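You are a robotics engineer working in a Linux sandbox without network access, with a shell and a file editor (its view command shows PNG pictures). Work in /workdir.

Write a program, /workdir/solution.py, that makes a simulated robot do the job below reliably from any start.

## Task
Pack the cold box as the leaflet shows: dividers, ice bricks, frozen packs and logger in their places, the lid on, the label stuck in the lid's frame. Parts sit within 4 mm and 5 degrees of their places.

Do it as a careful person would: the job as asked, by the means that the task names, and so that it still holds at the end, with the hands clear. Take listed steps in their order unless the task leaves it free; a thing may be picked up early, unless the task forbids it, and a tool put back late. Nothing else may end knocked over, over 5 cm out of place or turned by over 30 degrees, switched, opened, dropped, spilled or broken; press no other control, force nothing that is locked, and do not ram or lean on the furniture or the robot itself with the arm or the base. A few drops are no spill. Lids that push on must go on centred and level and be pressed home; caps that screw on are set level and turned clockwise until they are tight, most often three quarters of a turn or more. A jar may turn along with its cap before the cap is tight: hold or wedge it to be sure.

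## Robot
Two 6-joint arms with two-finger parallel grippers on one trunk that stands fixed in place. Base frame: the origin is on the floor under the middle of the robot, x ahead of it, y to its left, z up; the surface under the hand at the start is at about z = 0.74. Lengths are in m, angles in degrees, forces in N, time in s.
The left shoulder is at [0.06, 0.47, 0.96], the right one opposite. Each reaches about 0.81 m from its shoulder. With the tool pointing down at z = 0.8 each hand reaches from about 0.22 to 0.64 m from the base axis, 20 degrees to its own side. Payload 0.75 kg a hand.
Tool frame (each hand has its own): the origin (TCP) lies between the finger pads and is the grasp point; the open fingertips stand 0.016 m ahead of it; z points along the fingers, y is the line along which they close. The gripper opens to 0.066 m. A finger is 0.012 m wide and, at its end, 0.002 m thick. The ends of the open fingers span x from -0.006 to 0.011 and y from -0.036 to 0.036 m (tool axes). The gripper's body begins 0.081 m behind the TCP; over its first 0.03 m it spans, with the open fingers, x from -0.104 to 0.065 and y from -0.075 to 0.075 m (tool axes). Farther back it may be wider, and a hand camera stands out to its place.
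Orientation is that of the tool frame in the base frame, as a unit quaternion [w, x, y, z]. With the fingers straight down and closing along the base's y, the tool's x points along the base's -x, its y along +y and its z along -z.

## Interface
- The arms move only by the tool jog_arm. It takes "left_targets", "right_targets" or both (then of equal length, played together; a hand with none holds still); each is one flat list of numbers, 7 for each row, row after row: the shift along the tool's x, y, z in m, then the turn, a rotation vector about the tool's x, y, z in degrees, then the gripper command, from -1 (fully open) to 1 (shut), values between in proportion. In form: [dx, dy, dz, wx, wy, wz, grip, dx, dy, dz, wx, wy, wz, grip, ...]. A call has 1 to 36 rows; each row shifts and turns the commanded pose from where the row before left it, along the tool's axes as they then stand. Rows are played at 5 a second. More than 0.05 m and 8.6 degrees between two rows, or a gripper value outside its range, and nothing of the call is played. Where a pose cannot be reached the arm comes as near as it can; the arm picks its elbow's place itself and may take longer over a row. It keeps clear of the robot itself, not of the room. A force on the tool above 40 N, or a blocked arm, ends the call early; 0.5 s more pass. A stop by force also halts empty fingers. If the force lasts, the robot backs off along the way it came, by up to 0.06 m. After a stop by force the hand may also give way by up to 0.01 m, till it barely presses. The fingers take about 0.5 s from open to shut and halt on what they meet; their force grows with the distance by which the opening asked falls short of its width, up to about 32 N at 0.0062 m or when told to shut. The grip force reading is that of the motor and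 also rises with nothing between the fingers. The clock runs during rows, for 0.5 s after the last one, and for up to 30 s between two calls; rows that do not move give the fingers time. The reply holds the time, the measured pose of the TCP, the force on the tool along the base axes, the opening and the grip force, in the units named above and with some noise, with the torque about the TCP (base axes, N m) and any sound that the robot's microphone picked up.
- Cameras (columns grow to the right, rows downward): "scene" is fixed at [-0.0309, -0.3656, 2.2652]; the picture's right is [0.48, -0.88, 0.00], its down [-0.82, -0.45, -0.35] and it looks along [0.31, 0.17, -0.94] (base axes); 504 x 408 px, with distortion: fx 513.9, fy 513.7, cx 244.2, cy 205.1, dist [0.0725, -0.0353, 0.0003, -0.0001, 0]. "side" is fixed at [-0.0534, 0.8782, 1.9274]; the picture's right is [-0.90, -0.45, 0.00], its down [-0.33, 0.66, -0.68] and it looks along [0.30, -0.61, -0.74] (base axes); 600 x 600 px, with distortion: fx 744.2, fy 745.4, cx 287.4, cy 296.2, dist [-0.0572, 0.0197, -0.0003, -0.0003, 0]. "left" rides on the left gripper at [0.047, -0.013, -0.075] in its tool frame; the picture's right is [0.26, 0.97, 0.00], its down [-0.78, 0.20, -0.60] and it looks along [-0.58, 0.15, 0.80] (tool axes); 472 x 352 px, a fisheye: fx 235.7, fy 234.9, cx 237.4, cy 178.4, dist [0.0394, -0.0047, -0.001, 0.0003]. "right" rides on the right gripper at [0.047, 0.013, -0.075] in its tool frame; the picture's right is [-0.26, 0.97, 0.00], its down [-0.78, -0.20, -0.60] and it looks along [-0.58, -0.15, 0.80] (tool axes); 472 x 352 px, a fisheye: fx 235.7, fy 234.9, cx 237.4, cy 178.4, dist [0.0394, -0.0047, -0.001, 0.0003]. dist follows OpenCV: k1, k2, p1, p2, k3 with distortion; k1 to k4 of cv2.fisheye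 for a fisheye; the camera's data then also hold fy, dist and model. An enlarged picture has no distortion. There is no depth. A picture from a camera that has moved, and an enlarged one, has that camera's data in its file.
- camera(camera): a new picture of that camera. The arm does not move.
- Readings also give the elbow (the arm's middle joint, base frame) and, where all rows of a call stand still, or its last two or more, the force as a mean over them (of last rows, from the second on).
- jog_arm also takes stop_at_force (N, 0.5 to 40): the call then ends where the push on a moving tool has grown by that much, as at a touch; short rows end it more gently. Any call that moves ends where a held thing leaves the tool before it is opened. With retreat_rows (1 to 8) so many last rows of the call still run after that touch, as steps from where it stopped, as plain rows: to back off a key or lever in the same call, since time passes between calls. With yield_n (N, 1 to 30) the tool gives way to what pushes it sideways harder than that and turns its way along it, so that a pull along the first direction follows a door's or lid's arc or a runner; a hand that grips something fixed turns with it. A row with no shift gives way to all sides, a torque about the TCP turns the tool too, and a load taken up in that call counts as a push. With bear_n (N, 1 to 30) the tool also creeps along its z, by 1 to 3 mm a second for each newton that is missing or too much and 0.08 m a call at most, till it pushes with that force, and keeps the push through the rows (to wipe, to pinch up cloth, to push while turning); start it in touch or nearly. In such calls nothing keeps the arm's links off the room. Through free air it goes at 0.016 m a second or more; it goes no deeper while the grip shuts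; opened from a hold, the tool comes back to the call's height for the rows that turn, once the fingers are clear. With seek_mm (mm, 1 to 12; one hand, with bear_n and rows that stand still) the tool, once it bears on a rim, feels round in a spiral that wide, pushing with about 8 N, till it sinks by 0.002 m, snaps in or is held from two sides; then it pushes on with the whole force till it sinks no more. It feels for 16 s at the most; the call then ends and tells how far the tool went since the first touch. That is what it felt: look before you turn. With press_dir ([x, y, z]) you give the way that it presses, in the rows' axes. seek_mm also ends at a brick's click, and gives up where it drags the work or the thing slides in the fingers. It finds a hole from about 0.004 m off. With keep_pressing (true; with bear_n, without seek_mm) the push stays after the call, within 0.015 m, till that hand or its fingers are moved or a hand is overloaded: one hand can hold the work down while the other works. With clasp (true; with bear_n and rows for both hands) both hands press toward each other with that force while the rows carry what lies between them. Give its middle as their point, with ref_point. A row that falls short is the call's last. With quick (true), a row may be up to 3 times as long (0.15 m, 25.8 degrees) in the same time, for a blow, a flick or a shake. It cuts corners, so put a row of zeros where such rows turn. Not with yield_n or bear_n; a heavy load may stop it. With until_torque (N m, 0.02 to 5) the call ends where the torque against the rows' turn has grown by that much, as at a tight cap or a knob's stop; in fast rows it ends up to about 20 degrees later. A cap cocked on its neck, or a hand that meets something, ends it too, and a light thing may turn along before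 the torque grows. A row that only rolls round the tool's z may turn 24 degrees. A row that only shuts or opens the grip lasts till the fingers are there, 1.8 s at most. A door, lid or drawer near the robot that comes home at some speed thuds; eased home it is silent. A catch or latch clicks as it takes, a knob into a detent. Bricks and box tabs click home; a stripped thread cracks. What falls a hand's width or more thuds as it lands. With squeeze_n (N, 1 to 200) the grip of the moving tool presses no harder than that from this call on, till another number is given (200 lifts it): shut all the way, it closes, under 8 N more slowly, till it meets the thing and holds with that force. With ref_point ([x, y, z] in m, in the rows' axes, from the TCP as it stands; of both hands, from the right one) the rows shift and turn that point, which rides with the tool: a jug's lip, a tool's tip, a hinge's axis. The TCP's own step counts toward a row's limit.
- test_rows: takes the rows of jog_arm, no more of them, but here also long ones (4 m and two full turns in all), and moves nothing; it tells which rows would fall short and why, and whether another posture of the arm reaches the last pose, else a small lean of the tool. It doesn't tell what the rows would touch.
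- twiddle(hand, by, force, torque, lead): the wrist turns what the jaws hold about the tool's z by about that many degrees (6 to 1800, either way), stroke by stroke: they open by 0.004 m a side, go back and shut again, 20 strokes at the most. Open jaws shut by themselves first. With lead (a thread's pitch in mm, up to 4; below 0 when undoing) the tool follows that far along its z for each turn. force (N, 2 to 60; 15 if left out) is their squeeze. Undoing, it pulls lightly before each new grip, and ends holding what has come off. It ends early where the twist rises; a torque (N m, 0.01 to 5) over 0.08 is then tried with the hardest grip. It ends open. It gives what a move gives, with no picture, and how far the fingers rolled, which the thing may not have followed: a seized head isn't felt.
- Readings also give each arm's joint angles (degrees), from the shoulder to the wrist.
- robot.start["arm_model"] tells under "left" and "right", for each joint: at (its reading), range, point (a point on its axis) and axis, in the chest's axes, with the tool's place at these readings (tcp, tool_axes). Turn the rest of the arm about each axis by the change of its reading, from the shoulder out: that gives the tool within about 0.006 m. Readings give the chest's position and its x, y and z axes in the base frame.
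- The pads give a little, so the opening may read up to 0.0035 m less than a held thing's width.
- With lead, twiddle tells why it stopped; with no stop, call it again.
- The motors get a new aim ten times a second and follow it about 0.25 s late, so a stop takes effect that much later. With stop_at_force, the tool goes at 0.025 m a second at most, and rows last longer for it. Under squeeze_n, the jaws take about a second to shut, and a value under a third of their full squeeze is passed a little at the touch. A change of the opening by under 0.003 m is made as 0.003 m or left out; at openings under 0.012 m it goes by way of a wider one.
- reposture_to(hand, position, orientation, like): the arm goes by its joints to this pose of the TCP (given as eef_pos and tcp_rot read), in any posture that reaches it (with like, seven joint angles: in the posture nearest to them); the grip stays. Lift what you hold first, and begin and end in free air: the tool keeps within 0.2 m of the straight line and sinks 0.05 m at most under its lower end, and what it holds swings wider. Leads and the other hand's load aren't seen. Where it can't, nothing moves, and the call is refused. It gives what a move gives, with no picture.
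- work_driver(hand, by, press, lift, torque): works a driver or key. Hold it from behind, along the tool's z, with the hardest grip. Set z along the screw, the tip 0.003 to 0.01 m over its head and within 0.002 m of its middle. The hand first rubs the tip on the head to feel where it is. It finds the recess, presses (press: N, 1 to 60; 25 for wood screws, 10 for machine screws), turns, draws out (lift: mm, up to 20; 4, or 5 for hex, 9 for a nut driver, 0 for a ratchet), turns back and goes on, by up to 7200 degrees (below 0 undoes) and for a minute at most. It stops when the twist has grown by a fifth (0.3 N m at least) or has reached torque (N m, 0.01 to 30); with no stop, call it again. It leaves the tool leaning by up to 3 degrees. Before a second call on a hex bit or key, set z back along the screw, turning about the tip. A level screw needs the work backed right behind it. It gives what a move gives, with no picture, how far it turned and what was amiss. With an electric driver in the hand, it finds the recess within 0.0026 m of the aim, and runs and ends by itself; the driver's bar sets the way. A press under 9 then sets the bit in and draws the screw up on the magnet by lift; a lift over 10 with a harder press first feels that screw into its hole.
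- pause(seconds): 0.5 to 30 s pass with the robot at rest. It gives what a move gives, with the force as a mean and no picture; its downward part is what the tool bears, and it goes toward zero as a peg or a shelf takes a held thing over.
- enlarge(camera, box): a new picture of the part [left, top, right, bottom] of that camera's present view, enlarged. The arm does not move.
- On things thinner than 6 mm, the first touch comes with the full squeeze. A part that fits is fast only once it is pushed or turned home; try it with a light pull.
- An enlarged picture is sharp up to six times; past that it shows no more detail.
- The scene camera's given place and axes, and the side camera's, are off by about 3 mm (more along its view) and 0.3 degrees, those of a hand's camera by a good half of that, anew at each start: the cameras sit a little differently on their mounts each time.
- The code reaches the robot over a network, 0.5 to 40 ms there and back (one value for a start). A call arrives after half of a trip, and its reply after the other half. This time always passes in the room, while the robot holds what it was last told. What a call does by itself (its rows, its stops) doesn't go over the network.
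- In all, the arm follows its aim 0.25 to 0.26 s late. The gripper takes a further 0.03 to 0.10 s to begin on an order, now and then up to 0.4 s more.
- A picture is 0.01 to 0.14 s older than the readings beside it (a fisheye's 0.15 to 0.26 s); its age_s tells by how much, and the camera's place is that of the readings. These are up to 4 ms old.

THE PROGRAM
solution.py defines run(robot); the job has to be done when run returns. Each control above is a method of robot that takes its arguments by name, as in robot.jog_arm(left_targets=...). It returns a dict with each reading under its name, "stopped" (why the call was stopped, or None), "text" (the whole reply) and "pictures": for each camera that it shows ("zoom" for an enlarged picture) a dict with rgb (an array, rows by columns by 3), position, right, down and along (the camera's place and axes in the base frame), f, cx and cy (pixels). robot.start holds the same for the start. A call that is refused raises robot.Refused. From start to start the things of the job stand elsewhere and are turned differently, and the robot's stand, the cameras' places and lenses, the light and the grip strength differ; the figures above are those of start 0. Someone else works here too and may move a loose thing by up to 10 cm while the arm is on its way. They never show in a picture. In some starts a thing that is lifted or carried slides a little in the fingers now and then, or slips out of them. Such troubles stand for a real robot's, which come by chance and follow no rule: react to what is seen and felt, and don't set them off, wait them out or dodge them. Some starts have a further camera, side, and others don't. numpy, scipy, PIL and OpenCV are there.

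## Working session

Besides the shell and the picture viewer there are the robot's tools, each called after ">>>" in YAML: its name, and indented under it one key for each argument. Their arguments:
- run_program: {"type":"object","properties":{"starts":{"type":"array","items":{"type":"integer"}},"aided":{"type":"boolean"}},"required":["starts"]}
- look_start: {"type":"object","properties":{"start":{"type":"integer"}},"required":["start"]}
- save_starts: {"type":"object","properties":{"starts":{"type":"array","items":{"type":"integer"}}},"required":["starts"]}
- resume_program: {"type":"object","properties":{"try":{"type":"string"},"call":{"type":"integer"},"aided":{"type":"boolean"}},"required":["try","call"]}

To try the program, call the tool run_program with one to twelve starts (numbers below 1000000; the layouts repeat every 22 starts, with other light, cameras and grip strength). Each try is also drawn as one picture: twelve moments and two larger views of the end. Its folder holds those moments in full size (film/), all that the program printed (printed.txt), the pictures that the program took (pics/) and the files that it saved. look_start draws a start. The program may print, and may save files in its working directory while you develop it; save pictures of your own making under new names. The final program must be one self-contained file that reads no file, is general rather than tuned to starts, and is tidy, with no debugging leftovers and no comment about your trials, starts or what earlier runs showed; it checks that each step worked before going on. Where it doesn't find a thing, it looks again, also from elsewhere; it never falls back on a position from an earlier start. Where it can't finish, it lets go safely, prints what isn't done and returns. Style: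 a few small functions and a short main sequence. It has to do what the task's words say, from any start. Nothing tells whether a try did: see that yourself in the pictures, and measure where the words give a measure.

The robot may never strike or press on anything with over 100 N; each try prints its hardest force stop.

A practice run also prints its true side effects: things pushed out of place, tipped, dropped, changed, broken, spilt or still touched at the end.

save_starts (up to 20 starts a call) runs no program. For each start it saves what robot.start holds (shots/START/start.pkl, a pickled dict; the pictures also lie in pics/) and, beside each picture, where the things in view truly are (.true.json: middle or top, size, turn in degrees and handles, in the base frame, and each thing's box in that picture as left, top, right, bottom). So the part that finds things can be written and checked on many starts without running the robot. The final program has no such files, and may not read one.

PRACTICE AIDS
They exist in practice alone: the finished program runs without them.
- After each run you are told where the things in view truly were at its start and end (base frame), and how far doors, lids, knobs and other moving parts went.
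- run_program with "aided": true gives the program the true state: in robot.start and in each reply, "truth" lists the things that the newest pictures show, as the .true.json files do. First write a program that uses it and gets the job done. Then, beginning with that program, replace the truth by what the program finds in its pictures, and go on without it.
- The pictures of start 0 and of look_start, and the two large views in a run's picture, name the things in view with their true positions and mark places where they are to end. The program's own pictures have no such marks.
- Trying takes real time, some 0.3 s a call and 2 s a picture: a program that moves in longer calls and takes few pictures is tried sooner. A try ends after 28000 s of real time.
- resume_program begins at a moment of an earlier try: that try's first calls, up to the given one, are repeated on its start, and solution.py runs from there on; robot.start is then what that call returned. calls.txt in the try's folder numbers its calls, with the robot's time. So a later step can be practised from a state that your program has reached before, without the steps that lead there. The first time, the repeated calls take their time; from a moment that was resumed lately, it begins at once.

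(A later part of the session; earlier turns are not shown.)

```bash
cd /workdir && cat src/g_label.py src/h_main.py && cat mk.sh fin.py doc.txt sm.sh
```

```text
# ---------------------------------------------------------------- the label

FAR_END, LID_TOP = 0.057, 0.020

# The fingertips' way down to the lid. The label's far edge trails on the lid, and its glue takes only at the end.
DESCENT = [(-0.023, 0.067, 13), (-0.0373, 0.044, 18), (-0.0395, 0.037, 19), (-0.0412, 0.030, 20), (-0.0418, 0.020, 22)]


def pinch(x, z, slope, swing):
    """The tool's pose in the label's frame, with one finger above the label and one below it."""
    return pose(x, 0, z, ry=slope * DEG) @ tips(0, 0, 0, 90 * DEG, swing, -90 * DEG)


def peel(bench, arm, swing):
    """Takes the label off its dispenser by the end that stands out."""
    label, arm.asked = bench.label, 0.02
    above = raised(label.pose @ pinch(-0.04, 0, 0, swing), 1.04)
    arm.bend_wrist(-1)
    arm.move(above)
    for x, z in (-0.08, 0.04), (-0.068, 0.008):
        arm.move(label.pose @ pinch(x, z, 30, swing), speed=0.1)
        if bench.look([arm], label, slack(2, 2, 1, 0.7, 0.3, 1.5))[0] < 0.6:
            raise Mishap("the label is not where it was")
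    grip = pinch(-0.042, 0.002, 28, swing)
    arm.move(label.pose @ pinch(-0.062, 0.004, 28, swing), label.pose @ grip, speed=0.03)
    arm.grip(0)
    arm.take(label, inv(grip))
    bench.forget([label])
    way = [label.pose @ pinch(-0.04, z, slope, swing) for z, slope in ((0.012, 26), (0.03, 20), (0.06, 10))]
    arm.move(*way, speed=0.03, free=False)
    arm.move(above)


def sight_label(bench):
    """The label's pose in the lid's frame, as told by the blue band at its far end; None if that is not seen."""
    lid = bench.lid
    view = bench.close_up(lid.pose[:3, 3], 0.11)
    camera = inv(lid.pose) @ view.pose

    def place(u):
        view.pose = lid.pose @ pose(u[0], u[1], rz=u[2]) @ camera

    s0 = fit(view, [lid], place, [3 * MM, 3 * MM, 0.5 * DEG], fine=1.0)
    ticks = np.arange(-0.09, 0.09, 0.5 * MM)
    plane = np.stack([*np.meshgrid(ticks, ticks), np.full((len(ticks),) * 2, MM)], -1)
    blue = np.nan_to_num(sample(view.log, view.project(apply(lid.pose, plane))) @ (0, -1, 1))
    mask = cv2.morphologyEx(np.uint8(blue > np.median(blue) + 0.22), cv2.MORPH_OPEN, None)
    note(view, None, [lid], "sight")  # DEV
    for outline in cv2.findContours(mask, cv2.RETR_EXTERNAL, cv2.CHAIN_APPROX_SIMPLE)[0]:
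        middle, size, turn = cv2.minAreaRect(np.float32(ticks[outline]))
        if np.allclose(sorted(size), (0.019, 0.076), atol=0.008):
            log("  sight", np.round(six(pose(*middle, rz=((turn + 45) % 90 - 45) * DEG) @ pose(x=min(size) / 2 - FAR_END)) / U, 1)[[0, 1, 5]], np.round(np.array(size) / MM, 1), round(s0[2][0][0], 2), [(t["centre"], t["yaw"], t["tilt"], t["foot_top_z"][0]) for n in ("lid", "label") for t in truth(LAST, n)])  # DEV
            return pose(*middle, rz=((turn + 45) % 90 - 45) * DEG) @ pose(x=min(size) / 2 - FAR_END)
    return None


def is_near(miss, limit):
    return max(norm(miss[:2, 3]), FAR_END * abs(heading(miss))) < limit


def lay(bench, arm, swing):
    """Steers the held label's far end into the lid's frame and lays it down."""
    lid, aim = bench.lid, np.eye(4)
    arm.move(lid.pose @ pinch(-0.04, 0.115, 0, swing), lid.pose @ pinch(*DESCENT[0], swing))
    bench.look([bench.other(arm), arm])
    for limit in np.linspace(2.6 * MM, 3.4 * MM, 6):
        for stage, near in zip(DESCENT[1:], (1, 1, 6 * MM, limit)):
            arm.move(lid.pose @ aim @ pinch(*stage, swing), speed=0.02)
            miss = sight_label(bench)
            if miss is None:
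                raise Mishap("the label is not in the fingers")
            reached = pose(*six(inv(lid.pose) @ arm.pose @ inv(pinch(*stage, swing))) * [1, 1, 0, 0, 0, 1])
            aim, lifted = inv(miss) @ reached, lid.pose @ reached @ pinch(*DESCENT[0], swing)
            if not is_near(miss, near):
                break
        else:
            return
        log("RETRY label")  # DEV
        dab(bench, 0.075, 0.06, LID_TOP)
        arm.move(lifted, pose(0.02, 0, 0.04) @ lifted, lid.pose @ aim @ pinch(*DESCENT[0], swing), speed=0.03)
        watch(bench, bench.other(arm))
    raise Mishap("the label does not come to lie in the frame")


def stick_label(bench):
    """The right hand brings the label and the left rubs it down, from its far end on."""
    step("label")  # DEV
    holder, lid = bench.right, bench.lid
    for arm in bench.arms:
        watch(bench, arm)
    if sight_label(bench) is None:
        bench.find("label")
        watch(bench, bench.left)
        swing = np.clip(10 * DEG - heading(bench.label.pose), -15 * DEG, 25 * DEG)
        peel(bench, holder, swing)
        lay(bench, holder, swing)
        for x in 0.047, 0.028:
            dab(bench, x, 0, LID_TOP)
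        holder.grip(0.004)
        holder.held = None
        holder.move(lid.pose @ pinch(-0.078, 0.02, 22, swing), speed=0.015, free=False)
        holder.move(lid.pose @ pose(y=-0.1) @ pinch(-0.13, 0.1, 10, swing))
    for x in 0.009, -0.009, -0.028, -0.047:
        dab(bench, x, 0, LID_TOP)
    watch(bench, bench.left)
    miss = sight_label(bench)
    if miss is None or not is_near(miss, 4 * MM):
        raise Mishap("the label does not lie in the lid's frame")


# ---------------------------------------------------------------- the job

def prepare(bench):
    """Finds the things and sets up both arms."""
    bench.park()
    bench.forget(bench.ranks)
    for row in bench.waiting.values():
        bench.survey(row, bench.close_up)
    bench.find("box")
    for arm in bench.arms:
        calibrate(bench, arm)


def stand_back(bench):
    """Puts what a hand still holds back where it stood and takes both hands away."""
    for arm in bench.arms:
        if arm.held:
            if abs(arm.tilt) > ASKEW:
                straighten(bench, arm)
            hand = arm.source @ inv(arm.hold)
            arm.move(raised(arm.pose, 1.06), raised(hand, 1.06), pose(z=0.06) @ hand)
            arm.move(hand, speed=0.015, wobble=0.002, free=False)
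        arm.let_go()
    bench.park()


def works(bench, action, *details):
    """Runs a step; tells whether it went well."""
    try:
        action(bench, *details)
    except (Mishap, bench.robot.Refused, np.linalg.LinAlgError) as mishap:
        print("Trouble:", mishap)
        log("EVENT", mishap); shots(bench, (0.5, 0, 0.8), 0.45, "mishap")  # DEV
        return False
    return True


def persist(bench, name, action, *details):
    """Tries a step up to five times, looking for its thing anew each time; tells whether it got done."""
    bench.tried = []
    for _ in range(5):
        if works(bench, action, *details):
            save(bench, name + str(len(bench.waiting[name])))  # DEV
            return True
        if not any(works(bench, stand_back) for _ in range(3)):
            break
        bench.forget(bench.waiting[name])
    return False


def job(bench):
    slots = {"divider": GROOVES, "brick": (-0.088, 0.018, 0.124), "pack": (-0.056, -0.018, 0.0505, 0.0885)}
    steps = [("box", prepare), *((name, stow, name, y) for name in slots for y in slots[name]),
             ("logger", stow_logger), ("lid", close_box), ("label", stick_label)]
    if bench.known: steps = steps[len(bench.packed):]  # DEV
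    while steps and persist(bench, *steps[0]):
        steps.pop(0)
    print("Not done: " + ", ".join(name for name, *_ in steps) if steps else "The box is packed.")
#!/bin/sh
# mk.sh EXP [state.pkl]
cd /workdir && cat src/*.py devtail.py exp1.py exps/$1.py > solution.py
if [ -n "$2" ]; then python - "$2" >> solution.py <<'P'
import sys,base64,pickle,numpy as np
import zlib
print("STATE =",repr(base64.b64encode(open(sys.argv[1],'rb').read())))
P
else echo "STATE = None" >> solution.py; fi
python -m py_compile solution.py
"""Builds the final solution from src/."""
import glob, re, sys
text = "".join(open(f).read() for f in sorted(glob.glob("src/*.py")))
text = "".join(l for l in text.splitlines(True) if not l.rstrip().endswith("# DEV"))
for a, b in [(' or log("RETRY")', ""), ("s0 = fit", "fit"),
             ("seen(self.robot.camera(camera=self.side))", "self.robot.camera(camera=self.side)"),
             ("seen(self.robot.enlarge(camera=camera, box=[int(v) for v in box]))", "self.robot.enlarge(camera=camera, box=[int(v) for v in box])"),
             ("def job(bench):\n", "def run(robot):\n    bench = Bench(robot)\n")]:
    assert text.count(a) == 1, a
    text = text.replace(a, b)
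text = open("doc.txt").read() + text
open(sys.argv[1] if len(sys.argv) > 1 else "solution.py", "w").write(text)
"""Packs the cold box: dividers, ice bricks, frozen packs and logger, then the lid and its label.

The things are found by fitting their edges to the pictures. While one hand carries a part, the other hand's
camera watches it, and both cameras take their bearings from the box, since the arms' readings are not exact.
"""
#!/bin/bash
# sm.sh run starts : one line per start with the unusual events
r=$1; shift
for s in "$@"; do f=$(printf "runs/%03d_start%s/log.txt" $r $s); echo -n "$s: "
awk '/^##/{st=$2" "substr($3,1,6)} /RETRY|STOP|EVENT|PRESS [^l]|PRESS lo/{printf "[%s: %s] ", st, substr($0,1,90)} END{print "last " st}' $f; done
```

```bash
cd /workdir && cat src/d_arm.py src/e_scene.py
```

```text
# ---------------------------------------------------------------- the arms

OPEN, STRETCH, WRIST, TIPS = 0.066, 0.603, (0, 0, -0.2), np.array([0.0036, 0, 0.016])
STIFFNESS = np.array([45, 250, 220, 75, 37, 10])


class Mishap(Exception):
    """A step did not go as it should."""


def tool(x, y, z, pitch, yaw=0.0):
    """The tool's pose with its fingers down, leant forward by pitch and turned by yaw."""
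    return pose(x, y, z, rz=yaw) @ pose(ry=np.pi - pitch)


def tips(x, y, z, pitch, yaw=0.0, roll=0.0):
    """The like for the fingertips' place."""
    return tool(x, y, z, pitch, yaw) @ pose(rz=roll) @ pose(*-TIPS)


class Arm:
    """One arm. It learns from its camera how far the true pose lies from the reading, and leads each
    joint by its friction."""

    def __init__(self, robot, side):
        self.robot, self.side, self.sign = robot, side, 1 if side == "left" else -1
        self.shoulder = np.add(robot.start["chest position"], robot.start["arm_model"][side]["point"][1])
        self.held = None
        self.read(robot.start)
        self.aim, self.asked = self.felt, OPEN
        self.mount = inv(self.felt) @ View(robot.start["pictures"][side]).pose
        self.fingers = [make_finger(1), make_finger(-1)]
        self.error = np.zeros(22)
        self.doubt = np.diag(np.r_[[2 * DEG] * 6, [1.5 * DEG] * 4, [5 * MM] * 3, [0.4 * DEG] * 3, [3 * MM] * 3, [1 * DEG] * 3] ** 2)
        self.local = np.zeros(6)
        self.hold = self.first_hold = self.source = None
        self.load = self.width = 0.0

    def read(self, reply):
        self.reply = reply
        w, *xyz = reply[self.side + "_tcp_rot"]
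        self.felt = pose(*reply[self.side + "_eef_pos"], *Rotation.from_quat([*xyz, w]).as_rotvec())
        self.opening, self.force = reply[self.side + "_opening"], np.array(reply[self.side + "_contact_force"])
        self.flip = 1 if reply[self.side + "_joint angles"][5] > 0 else -1

    def stretch(self, T):
        return norm(apply(T, WRIST) - self.shoulder)

    def spare(self, T):
        """How much farther out the wrist can go before the arm is nearly straight or the upper arm at its lowest."""
        x, y, z = apply(T, WRIST) - self.shoulder
        farthest = np.sqrt(STRETCH ** 2 - z ** 2) if z > 0.06 else 0.3 + np.sqrt(0.3 ** 2 - (z - 0.06) ** 2)
        return farthest - np.hypot(x, y)

    def within_reach(self, T):
        """The pose, changed so that the arm is not stretched out, its elbow does not lean back into the
        room and its wrist is not straight."""
        for _ in range(60):
            out = T.copy()
            x, y, z = apply(out, WRIST) - self.shoulder
            nearest = np.sqrt(max(0.3 ** 2 - (z - 0.3) ** 2, 0)) - 0.06
            if np.hypot(x, y) < nearest:
                out[0, 3] += np.sqrt(nearest ** 2 - y ** 2) - x
            out[:2, 3] += np.array([x, y]) / np.hypot(x, y) * min(self.spare(T), 0)
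            hinge, forearm = self.jacobian(out)[3:, 2:4].T
            if self.flip * np.cross(hinge, forearm) @ out[:3, 2] + 1.5 * abs(hinge @ out[:3, 2]) > 0.3:
                break
            T = nudged(T, np.r_[0, 0, 0, self.flip * DEG * hinge])
        return out

    def strain(self, goal):
        """How badly a true pose suits the arm."""
        T = self.reading_for(goal)
        roll = np.arccos(self.jacobian(T)[3:, 4] @ T[:3, 1])
        return (np.interp(self.spare(T), (-0.1, 0.006, 0.029), (1, 0.02, 0)) + 1.4 * max(0.24 - self.stretch(T), 0)
                + 2 * norm(gap(T, self.within_reach(T))) + 2 * max(roll - 167 * DEG, 0))

    def hull(self, opening):
        """Points on the outside of the hand and its cameras, in the tool's frame."""
        half, side = opening / 2 / MM, -13 * self.sign
        runs = [[(x, side + y, z) for x, z in ((38, -82), (56, -68), (68, -86), (50, -99))] for y in (-12, 0, 12)]
        for s in (-1, 1):
            runs += [[(x, s * (half + y), z) for x, y, z in run] for run in (
                [(27, 30, -75), (27, 32, -50), (17, 21, -28), (8.5, 2, 16), (31, 4, -45)],
                [(-15, 30, -75), (-22, 32, -50), (-1, 2, 16)])]
            runs += [[(25, 0, -83), (20, s * 75, -81), (-15, s * 75, -81), (-15, s * 75, -100), (-105, s * 22, -100)],
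                     [(20, s * 75, -100), (27, s * 25, -120), (27, s * 25, -175), (50, s * 30, -205)]]
        ends = [(a, b) for run in runs for a, b in zip(np.multiply(run, MM), np.multiply(run[1:], MM))]
        return np.concatenate([np.linspace(a, b, 2 + int(norm(b - a) / 0.005)) for a, b in ends])

    def jacobian(self, T):
        """How each joint moves the tool at this pose."""
        wrist, span = apply(T, WRIST), self.stretch(T)
        out = (wrist - self.shoulder) / span
        hinge = np.cross((0, 0, 1), out) / norm(out[:2])
        along = (0.306 ** 2 - 0.3 ** 2 + span ** 2) / (2 * span)
        elbow = self.shoulder + along * out + np.sqrt(max(0.306 ** 2 - along ** 2, 1e-4)) * np.cross(out, hinge)
        forearm = (wrist - elbow) / norm(wrist - elbow)
        bend = self.flip * np.cross(forearm, T[:3, 2])
        axes = np.array([(0, 0, 1), hinge, hinge, forearm, bend / (norm(bend) + 1e-9), T[:3, 2]])
        origins = np.array([self.shoulder, self.shoulder, elbow, wrist, wrist, wrist])
        return np.c_[np.cross(axes, T[:3, 3] - origins), axes].T

    def error_terms(self, T):
        """How the tool is moved by joint offsets, sag, a misplaced base and a misplaced hand."""
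        joints = self.jacobian(T)
        base = np.eye(6)
        base[:3, 3:] = np.cross(np.eye(3), T[:3, 3] - (0.4, 0, 0.9)).T
        return np.c_[joints, (joints * joints[2] / 0.3)[:, 1:5], base, np.kron(np.eye(2), T[:3, :3])]

    def offset(self, T):
        return self.error_terms(T) @ self.error + self.local

    @property
    def pose(self):
        return nudged(self.felt, self.offset(self.felt))

    def reading_for(self, goal):
        guess = goal
        for _ in range(3):
            guess = nudged(goal, -self.offset(guess))
        return guess

    def joint_gap(self, T, goal):
        joints, scale = self.jacobian(T), np.array([1, 1, 1, 0.04, 0.04, 0.04])
        return np.linalg.solve(joints.T * scale @ joints + 1e-5 * np.eye(6), joints.T * scale @ gap(T, goal))

    def dead_band(self, T):
        """How far each joint's aim has to lead before the joint follows."""
        lever = norm((apply(T, WRIST) - self.shoulder)[:2])
        return np.array([0.2, 1.45 * lever, 0.46, 0.15, 0.15, 0.25]) * DEG

    def play(self, aims, **options):
        """Sends the aims as rows; tells whether all were played."""
        rows = []
        for aim in aims:
            way = gap(self.aim, aim)
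            parts = 1 + int(max(norm(way[:3]) / 0.048, norm(way[3:]) / (8.3 * DEG)))
            for _ in range(parts):
                before, self.aim = self.aim, nudged(self.aim, way / parts)
                step = six(inv(before) @ self.aim)
                rows.append([*step[:3], *step[3:] / DEG, 1 - 2 * self.asked / OPEN])
        for first in range(0, len(rows), 36):
            self.read(self.robot.jog_arm(**{self.side + "_targets": np.ravel(rows[first:first + 36]).tolist()}, **options))
            for l in self.reply["text"].split("\n"):  # DEV
                if not l.startswith(("left_", "right_", "chest", "t:", "stops so")) and "joints allow" not in l: log("EVENT", l)  # DEV
            if self.reply["stopped"] or "out of reach" in self.reply["text"]:
                log("STOP", self.side, self.reply["stopped"], gap(self.felt, self.aim) / U, self.reply[self.side + "_joint angles"])  # DEV
                self.aim = self.felt
                return False
        return True

    def path(self, goals, speed, ease):
        """The readings on straight lines through the goals."""
        path = [self.felt]
        for goal in goals:
            start = path[-1]
            step = gap(start, self.reading_for(goal))
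            count = int(np.ceil(1.3 * max(norm(step[:3]) / (0.2 * speed), norm(step[3:]) / (5 * DEG))))
            for share in np.linspace(0, 1, count + 1)[1:]:
                path.append(self.within_reach(nudged(start, step * (share - ease * np.sin(2 * np.pi * share)))))
        return path

    def aims(self, path, wobble):
        """The aims that make the soft joints follow the path and circle round it by the wobble."""
        aims = []
        for before, T in zip(path, path[1:]):
            way, joints = self.joint_gap(before, T), self.jacobian(T)
            lead = self.dead_band(T) * np.tanh(8 * way / (norm(way) + 1e-9))
            if wobble:
                left = len(path) - 2 - len(aims)
                swing = np.array([1.8, 3.3]) * wobble * min(1, left / 6) + self.dead_band(T)[[0, 4]]
                lead[[0, 4]] = 1.25 * swing * np.sin(left * np.pi / 3 + np.array([0, np.pi / 2]))
            aims.append(nudged(T, joints @ (lead + self.load * joints[2] / STIFFNESS)))
        return aims + aims[-1:]

    def move(self, *goals, speed=0.15, wobble=0.0, free=True):
        """Goes through the true poses given; free is false where the hand may touch something."""
        for pace in speed, speed / 2, speed / 3:
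            path = self.path(goals, pace, 0 if wobble else 0.05)
            played = self.play(self.aims(path, wobble))
            if played or self.reply["stopped"]:
                break
        if self.held and self.opening < self.width / 3:
            name, self.held, self.load = self.held.name, None, 0.0
            raise Mishap("the " + name + " slipped out")
        if not played:
            raise Mishap("the " + self.side + " arm was stopped")
        if free:
            miss = gap(path[-1], self.felt)
            self.aim = nudged(self.aim, miss * min(0.2 + norm(miss[:3]) / 0.02, 1))
        log(" mv", self.side[0], self.reply["t"], np.round(self.pose[:3, 3], 3), "miss", np.round(gap(goals[-1], self.pose) / U, 1), "F", self.force, self.opening)  # DEV

    def bend_wrist(self, flip):
        """Bends the wrist down (1) or up (-1) from the forearm; only a move by the joints gets from one to the other."""
        if flip != self.flip:
            start, end = [tips(0.5, 0.4 * self.sign, 1.04, pitch * DEG, roll=-90 * DEG) for pitch in (90, 35)][::flip]
            self.move(raised(self.pose, 1.0), start)
            like = np.multiply(self.reply[self.side + "_joint angles"], [1, 1, 1, 1, 1, -1, 1]).tolist()
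            aim = self.reading_for(end)
            turn = np.roll(Rotation.from_matrix(aim[:3, :3]).as_quat(), 1).tolist()
            self.read(self.robot.reposture_to(hand=self.side, position=aim[:3, 3].tolist(), orientation=turn, like=like))
            log(" repost", gap(aim, self.felt) / U, like, self.reply[self.side + "_joint angles"], self.reply["stopped"])  # DEV
            self.aim = self.felt if self.reply["stopped"] else aim
            if flip != self.flip:
                raise Mishap("the " + self.side + " wrist did not bend over")

    def park(self):
        """Takes the arm out of the fixed cameras' way."""
        aside = tool(0.15, 0.17 * self.sign, 1.03, 40 * DEG)
        self.bend_wrist(1)
        if norm(gap(self.pose, aside)) > 0.15:
            self.move(raised(self.pose, 1.0), aside)

    def grip(self, opening, squeeze_n=200):
        self.asked = opening
        self.play([self.aim] * 4, squeeze_n=squeeze_n)
        log(" grip", self.side[0], self.opening, self.reply[self.side + "_grasp_force"])  # DEV

    def take(self, thing, hold, load=0.0, width=0.0):
        """Notes what the fingers have closed on, how it sits in them and where it stood."""
        self.held, self.load, self.source, self.width = thing, load, thing.pose, width
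        self.hold = self.first_hold = hold

    @property
    def tilt(self):
        """How far the held thing has turned between the pads since it was taken."""
        return six(inv(self.first_hold) @ self.hold)[4]

    def slide(self, hold, step):
        """Notes that the held thing has gone from that hold by a step along its axes, turning about the fingertips."""
        pads = pose(*apply(inv(hold), TIPS))
        self.hold = hold @ pads @ pose(*step) @ inv(pads)
        self.place()

    def let_go(self):
        """Opens the fingers a little and draws them off upward."""
        self.grip(min(self.opening + 0.007, OPEN))
        self.held, self.load = None, 0.0
        self.move(raised(pose(z=0.02) @ self.pose, 0.97))

    def picture(self):
        view = View(seen(self.robot.camera(camera=self.side))["pictures"][self.side])
        view.pose = self.place()
        return view

    def place(self):
        """Puts what rides on the hand where the hand is; gives the camera's pose."""
        hand = self.pose
        for finger, side in zip(self.fingers, (1, -1)):
            finger.pose = hand @ pose(y=side * self.opening / 2)
        if self.held:
            self.held.pose = hand @ self.hold
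        return hand @ self.mount

    def find_mount(self):
        """Finds from the fingertips how the camera sits on the hand."""
        given, view = self.mount, self.picture()

        def place(step):
            self.mount = nudged(given, step)
            view.pose = self.place()

        return fit(view, self.fingers, place, [2.5 * MM] * 3 + [0.15 * DEG] * 3)

    def prior(self):
        """The covariance of the hand's true pose before a look."""
        terms = self.error_terms(self.felt)
        return terms @ self.doubt @ terms.T + np.diag(np.repeat([1.2 * MM, 0.3 * DEG], 3) ** 2)

    def learn(self, covariance):
        """Takes what a look has found into the arm's error model."""
        terms, prior = self.error_terms(self.felt), self.prior()
        gain = self.doubt @ terms.T @ inv(prior)
        log("  loc", self.side[0], np.round(self.local / U, 1), "sd", np.round(np.sqrt(np.diag(covariance)) / U, 1), "off", np.round(self.offset(self.felt) / U, 1))  # DEV
        self.error = self.error + gain @ self.local
        self.doubt = self.doubt - gain @ (prior - covariance) @ gain.T
        self.local = self.local - terms @ gain @ self.local


# ---------------------------------------------------------------- the bench

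# For each kind: its model, their number, their spacing, the height of their tops and the side of the table.
Kind = namedtuple("Kind", "make count spacing top side")
KINDS = {
    "box": Kind(make_box, 1, 0, RIM, 0),
    "lid": Kind(make_lid, 1, 0, TABLE + 0.030, 0),
    "divider": Kind(make_divider, 6, 0.040, TABLE + 0.114, -1),
    "brick": Kind(make_brick, 3, 0.058, TABLE + 0.126, 1),
    "pack": Kind(make_pack, 4, 0.064, TABLE + 0.132, 1),
    "logger": Kind(make_logger, 1, 0, TABLE + 0.085, -1),
    "label": Kind(make_label, 1, 0, TABLE + 0.075, -1),
}


def slack(*values):
    """How far a thing may be from where it is thought to be, from mm along its axes and degrees round them."""
    return np.repeat([MM, DEG], 3) * values


class Bench:
    """The two arms and what they know of the things."""

    def __init__(self, robot):
        self.robot = robot
        self.left, self.right = self.arms = Arm(robot, "left"), Arm(robot, "right")
        self.waiting = {name: [kind.make() for _ in range(kind.count)] for name, kind in KINDS.items()}
        self.ranks = {thing: rank for row in self.waiting.values() for rank, thing in enumerate(row)}
        self.box, self.lid, self.logger, self.label = (self.waiting[name][0] for name in ("box", "lid", "logger", "label"))
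        self.known, self.packed, self.tried = [], {self.box: np.eye(4)}, []

    def other(self, arm):
        return self.left if arm is self.right else self.right

    def park(self):
        """Takes both arms aside, first the one that reaches farther across."""
        for arm in sorted(self.arms, key=lambda arm: arm.sign * arm.pose[1, 3]):
            arm.park()

    def forget(self, things):
        self.known = [thing for thing in self.known if thing not in things]

    def room(self, points, without):
        """How near the points come to each of the things round them."""
        near = [t for t in self.known if t is not without and norm(t.pose[:2, 3] - points[0, :2]) < 0.35]
        return {thing: thing.distance(points) for thing in near}

    def look(self, arms, loose=None, spread=np.zeros(6)):
        """Finds the hands, the box and one loose thing in the hands' pictures; gives the share of that
        thing's edges found in each picture."""
        holder = next((arm for arm in arms if loose and arm.held is loose), None)
        was, stood = holder.hold if holder else loose and loose.pose, self.box.pose
        unsure = np.r_[slack(0.6, 0.6, 0, 0, 0, 0.15), spread]
        doubt = block_diag(*[arm.prior() for arm in arms], np.diag(unsure ** 2 + 1e-12))
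        mean, shares = np.zeros(len(doubt)), []

        def place(step):
            *hands, drift, shift = (mean + step).reshape(-1, 6)
            for thing, inside in self.packed.items():
                thing.pose = stood @ pose(*drift) @ inside
            if holder:
                holder.hold = was @ pose(*shift)
            elif loose:
                loose.pose = was @ pose(*shift)
            for arm, local in zip(arms, hands):
                arm.local = local
                arm.place()
            view.pose = viewer.place()

        for viewer in arms:
            view, fingers = viewer.picture(), [finger for arm in arms for finger in arm.fingers]
            step, doubt, scores = fit(view, self.known, place, np.linalg.cholesky(doubt), fingers)
            mean = mean + step
            shares.append(scores[self.known.index(loose or self.box)][0])
            log("  see", viewer.side[0], np.round(shares[-1], 2), loose and np.round(mean[-6:] / U, 1), "box", np.round(six(self.box.pose) / U, 1)[[0, 1, 5]], " ".join(f"{t.name[:2]}{s:.2f}/{h:.0f}" for t, (s, h) in zip(self.known, scores) if h > 8)); note(view, viewer, self.known)  # DEV
        for i, arm in enumerate(arms):
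            arm.learn(doubt[6 * i:6 * i + 6, 6 * i:6 * i + 6])
        if loose: tru(loose, self.box)  # DEV
        return shares

    def close_up(self, middle, half, camera="scene"):
        """A fixed camera's enlarged picture of what lies round that point."""
        wide = View(self.robot.start["pictures"][camera])
        at = np.clip(wide.project(middle), 0, wide.size)
        reach = half / norm(middle - wide.pose[:3, 3]) * wide.data["f"] * wide.size / wide.size[1]
        box = np.r_[np.maximum(at - reach, 0), np.minimum(at + reach, wide.size)]
        return View(seen(self.robot.enlarge(camera=camera, box=[int(v) for v in box]))["pictures"]["zoom"])

    def from_above(self, middle, half):
        """The nearer hand's picture of what lies round that point."""
        arm = self.left if middle[1] > 0 else self.right
        x, y = (middle - arm.shoulder)[:2]
        up, arm.asked = 0.97 + 0.3 * half - middle[2], OPEN
        arm.move(raised(arm.pose, 1.0), pose(*middle, rz=np.arctan2(y, x)) @ tool(-0.4 * up, 0, up, 12 * DEG))
        return arm.picture()

    def survey(self, row, show):
        """Seeks a row of like things in the pictures that show(point, reach) takes; tells whether they were found."""
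        kind, ranks = KINDS[row[0].name], np.array([self.ranks[thing] for thing in row])
        offsets = kind.spacing * (ranks - (ranks[0] + ranks[-1]) / 2)
        size, rack = np.hypot(*abs(row[0].edges[:, :2]).max(0) + (0, offsets[-1])), make_rack(offsets[-1] + 0.015, kind.top)
        things = [*row, rack] if kind.spacing else row

        def arrange(T):
            for thing, offset in zip([*row, rack], [*offsets, 0]):
                thing.pose = T @ pose(y=offset)

        def refine(rough):
            spread = [4 * MM, 3 * MM, np.clip(4 * MM / size, 2 * DEG, 8 * DEG)]
            scores = fit(view, things, lambda u: arrange(rough @ pose(u[0], u[1], rz=u[2])), spread, self.known, 400, 1.0)[2]
            return np.transpose(scores)

        middle = np.array([0.52, 0.38 * kind.side, kind.top])
        turns = (np.arange(-60, 61, 3) if kind.side else np.arange(-30, 31, 1.5)) * DEG
        for half, span in (0.33, 0.25), (size + 0.09, 0.075), (max(size + 0.02, 0.09), 0.03):
            view = show(middle - (0, 0, 0.03), half)
            finds = search(view, things, arrange, middle, turns, self.known, span)[:8]
            finds += [finds[0] @ pose(y=y) for y in (-kind.spacing, kind.spacing)]
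            shares, hits = refine(max(finds, key=lambda rough: np.dot(*refine(rough))))[:, :len(row)]
            middle = rack.pose[:3, 3]
        log("survey", row[0].name, np.round(six(row[0].pose) / U, 1), shares, hits); note(view, None, row, row[0].name)  # DEV
        least, whole = 0.36 if row[0].clear else 0.55, [len(thing.outline(view, row)) + 1 for thing in row]
        found = shares.mean() > least and min(shares) > 0.75 * least and min(hits / whole) > least / 2 and shares @ hits > 24
        self.known += row if found else []
        return found

    def find(self, name):
        """Makes sure that the place of a waiting thing of that kind is known."""
        row = self.waiting[name]
        if any(thing in self.known for thing in row):
            return
        fixed = [partial(self.close_up, camera=camera) for camera in ("scene", "side") if camera in self.robot.start["pictures"]]
        for things, show in product([row, row[:1]][:len(row)], [*fixed, self.from_above]):
            self.park()
            if self.survey(things, show):
                return
            log("EVENT not seen", name)  # DEV
        raise Mishap("no " + name + " is to be seen")
```

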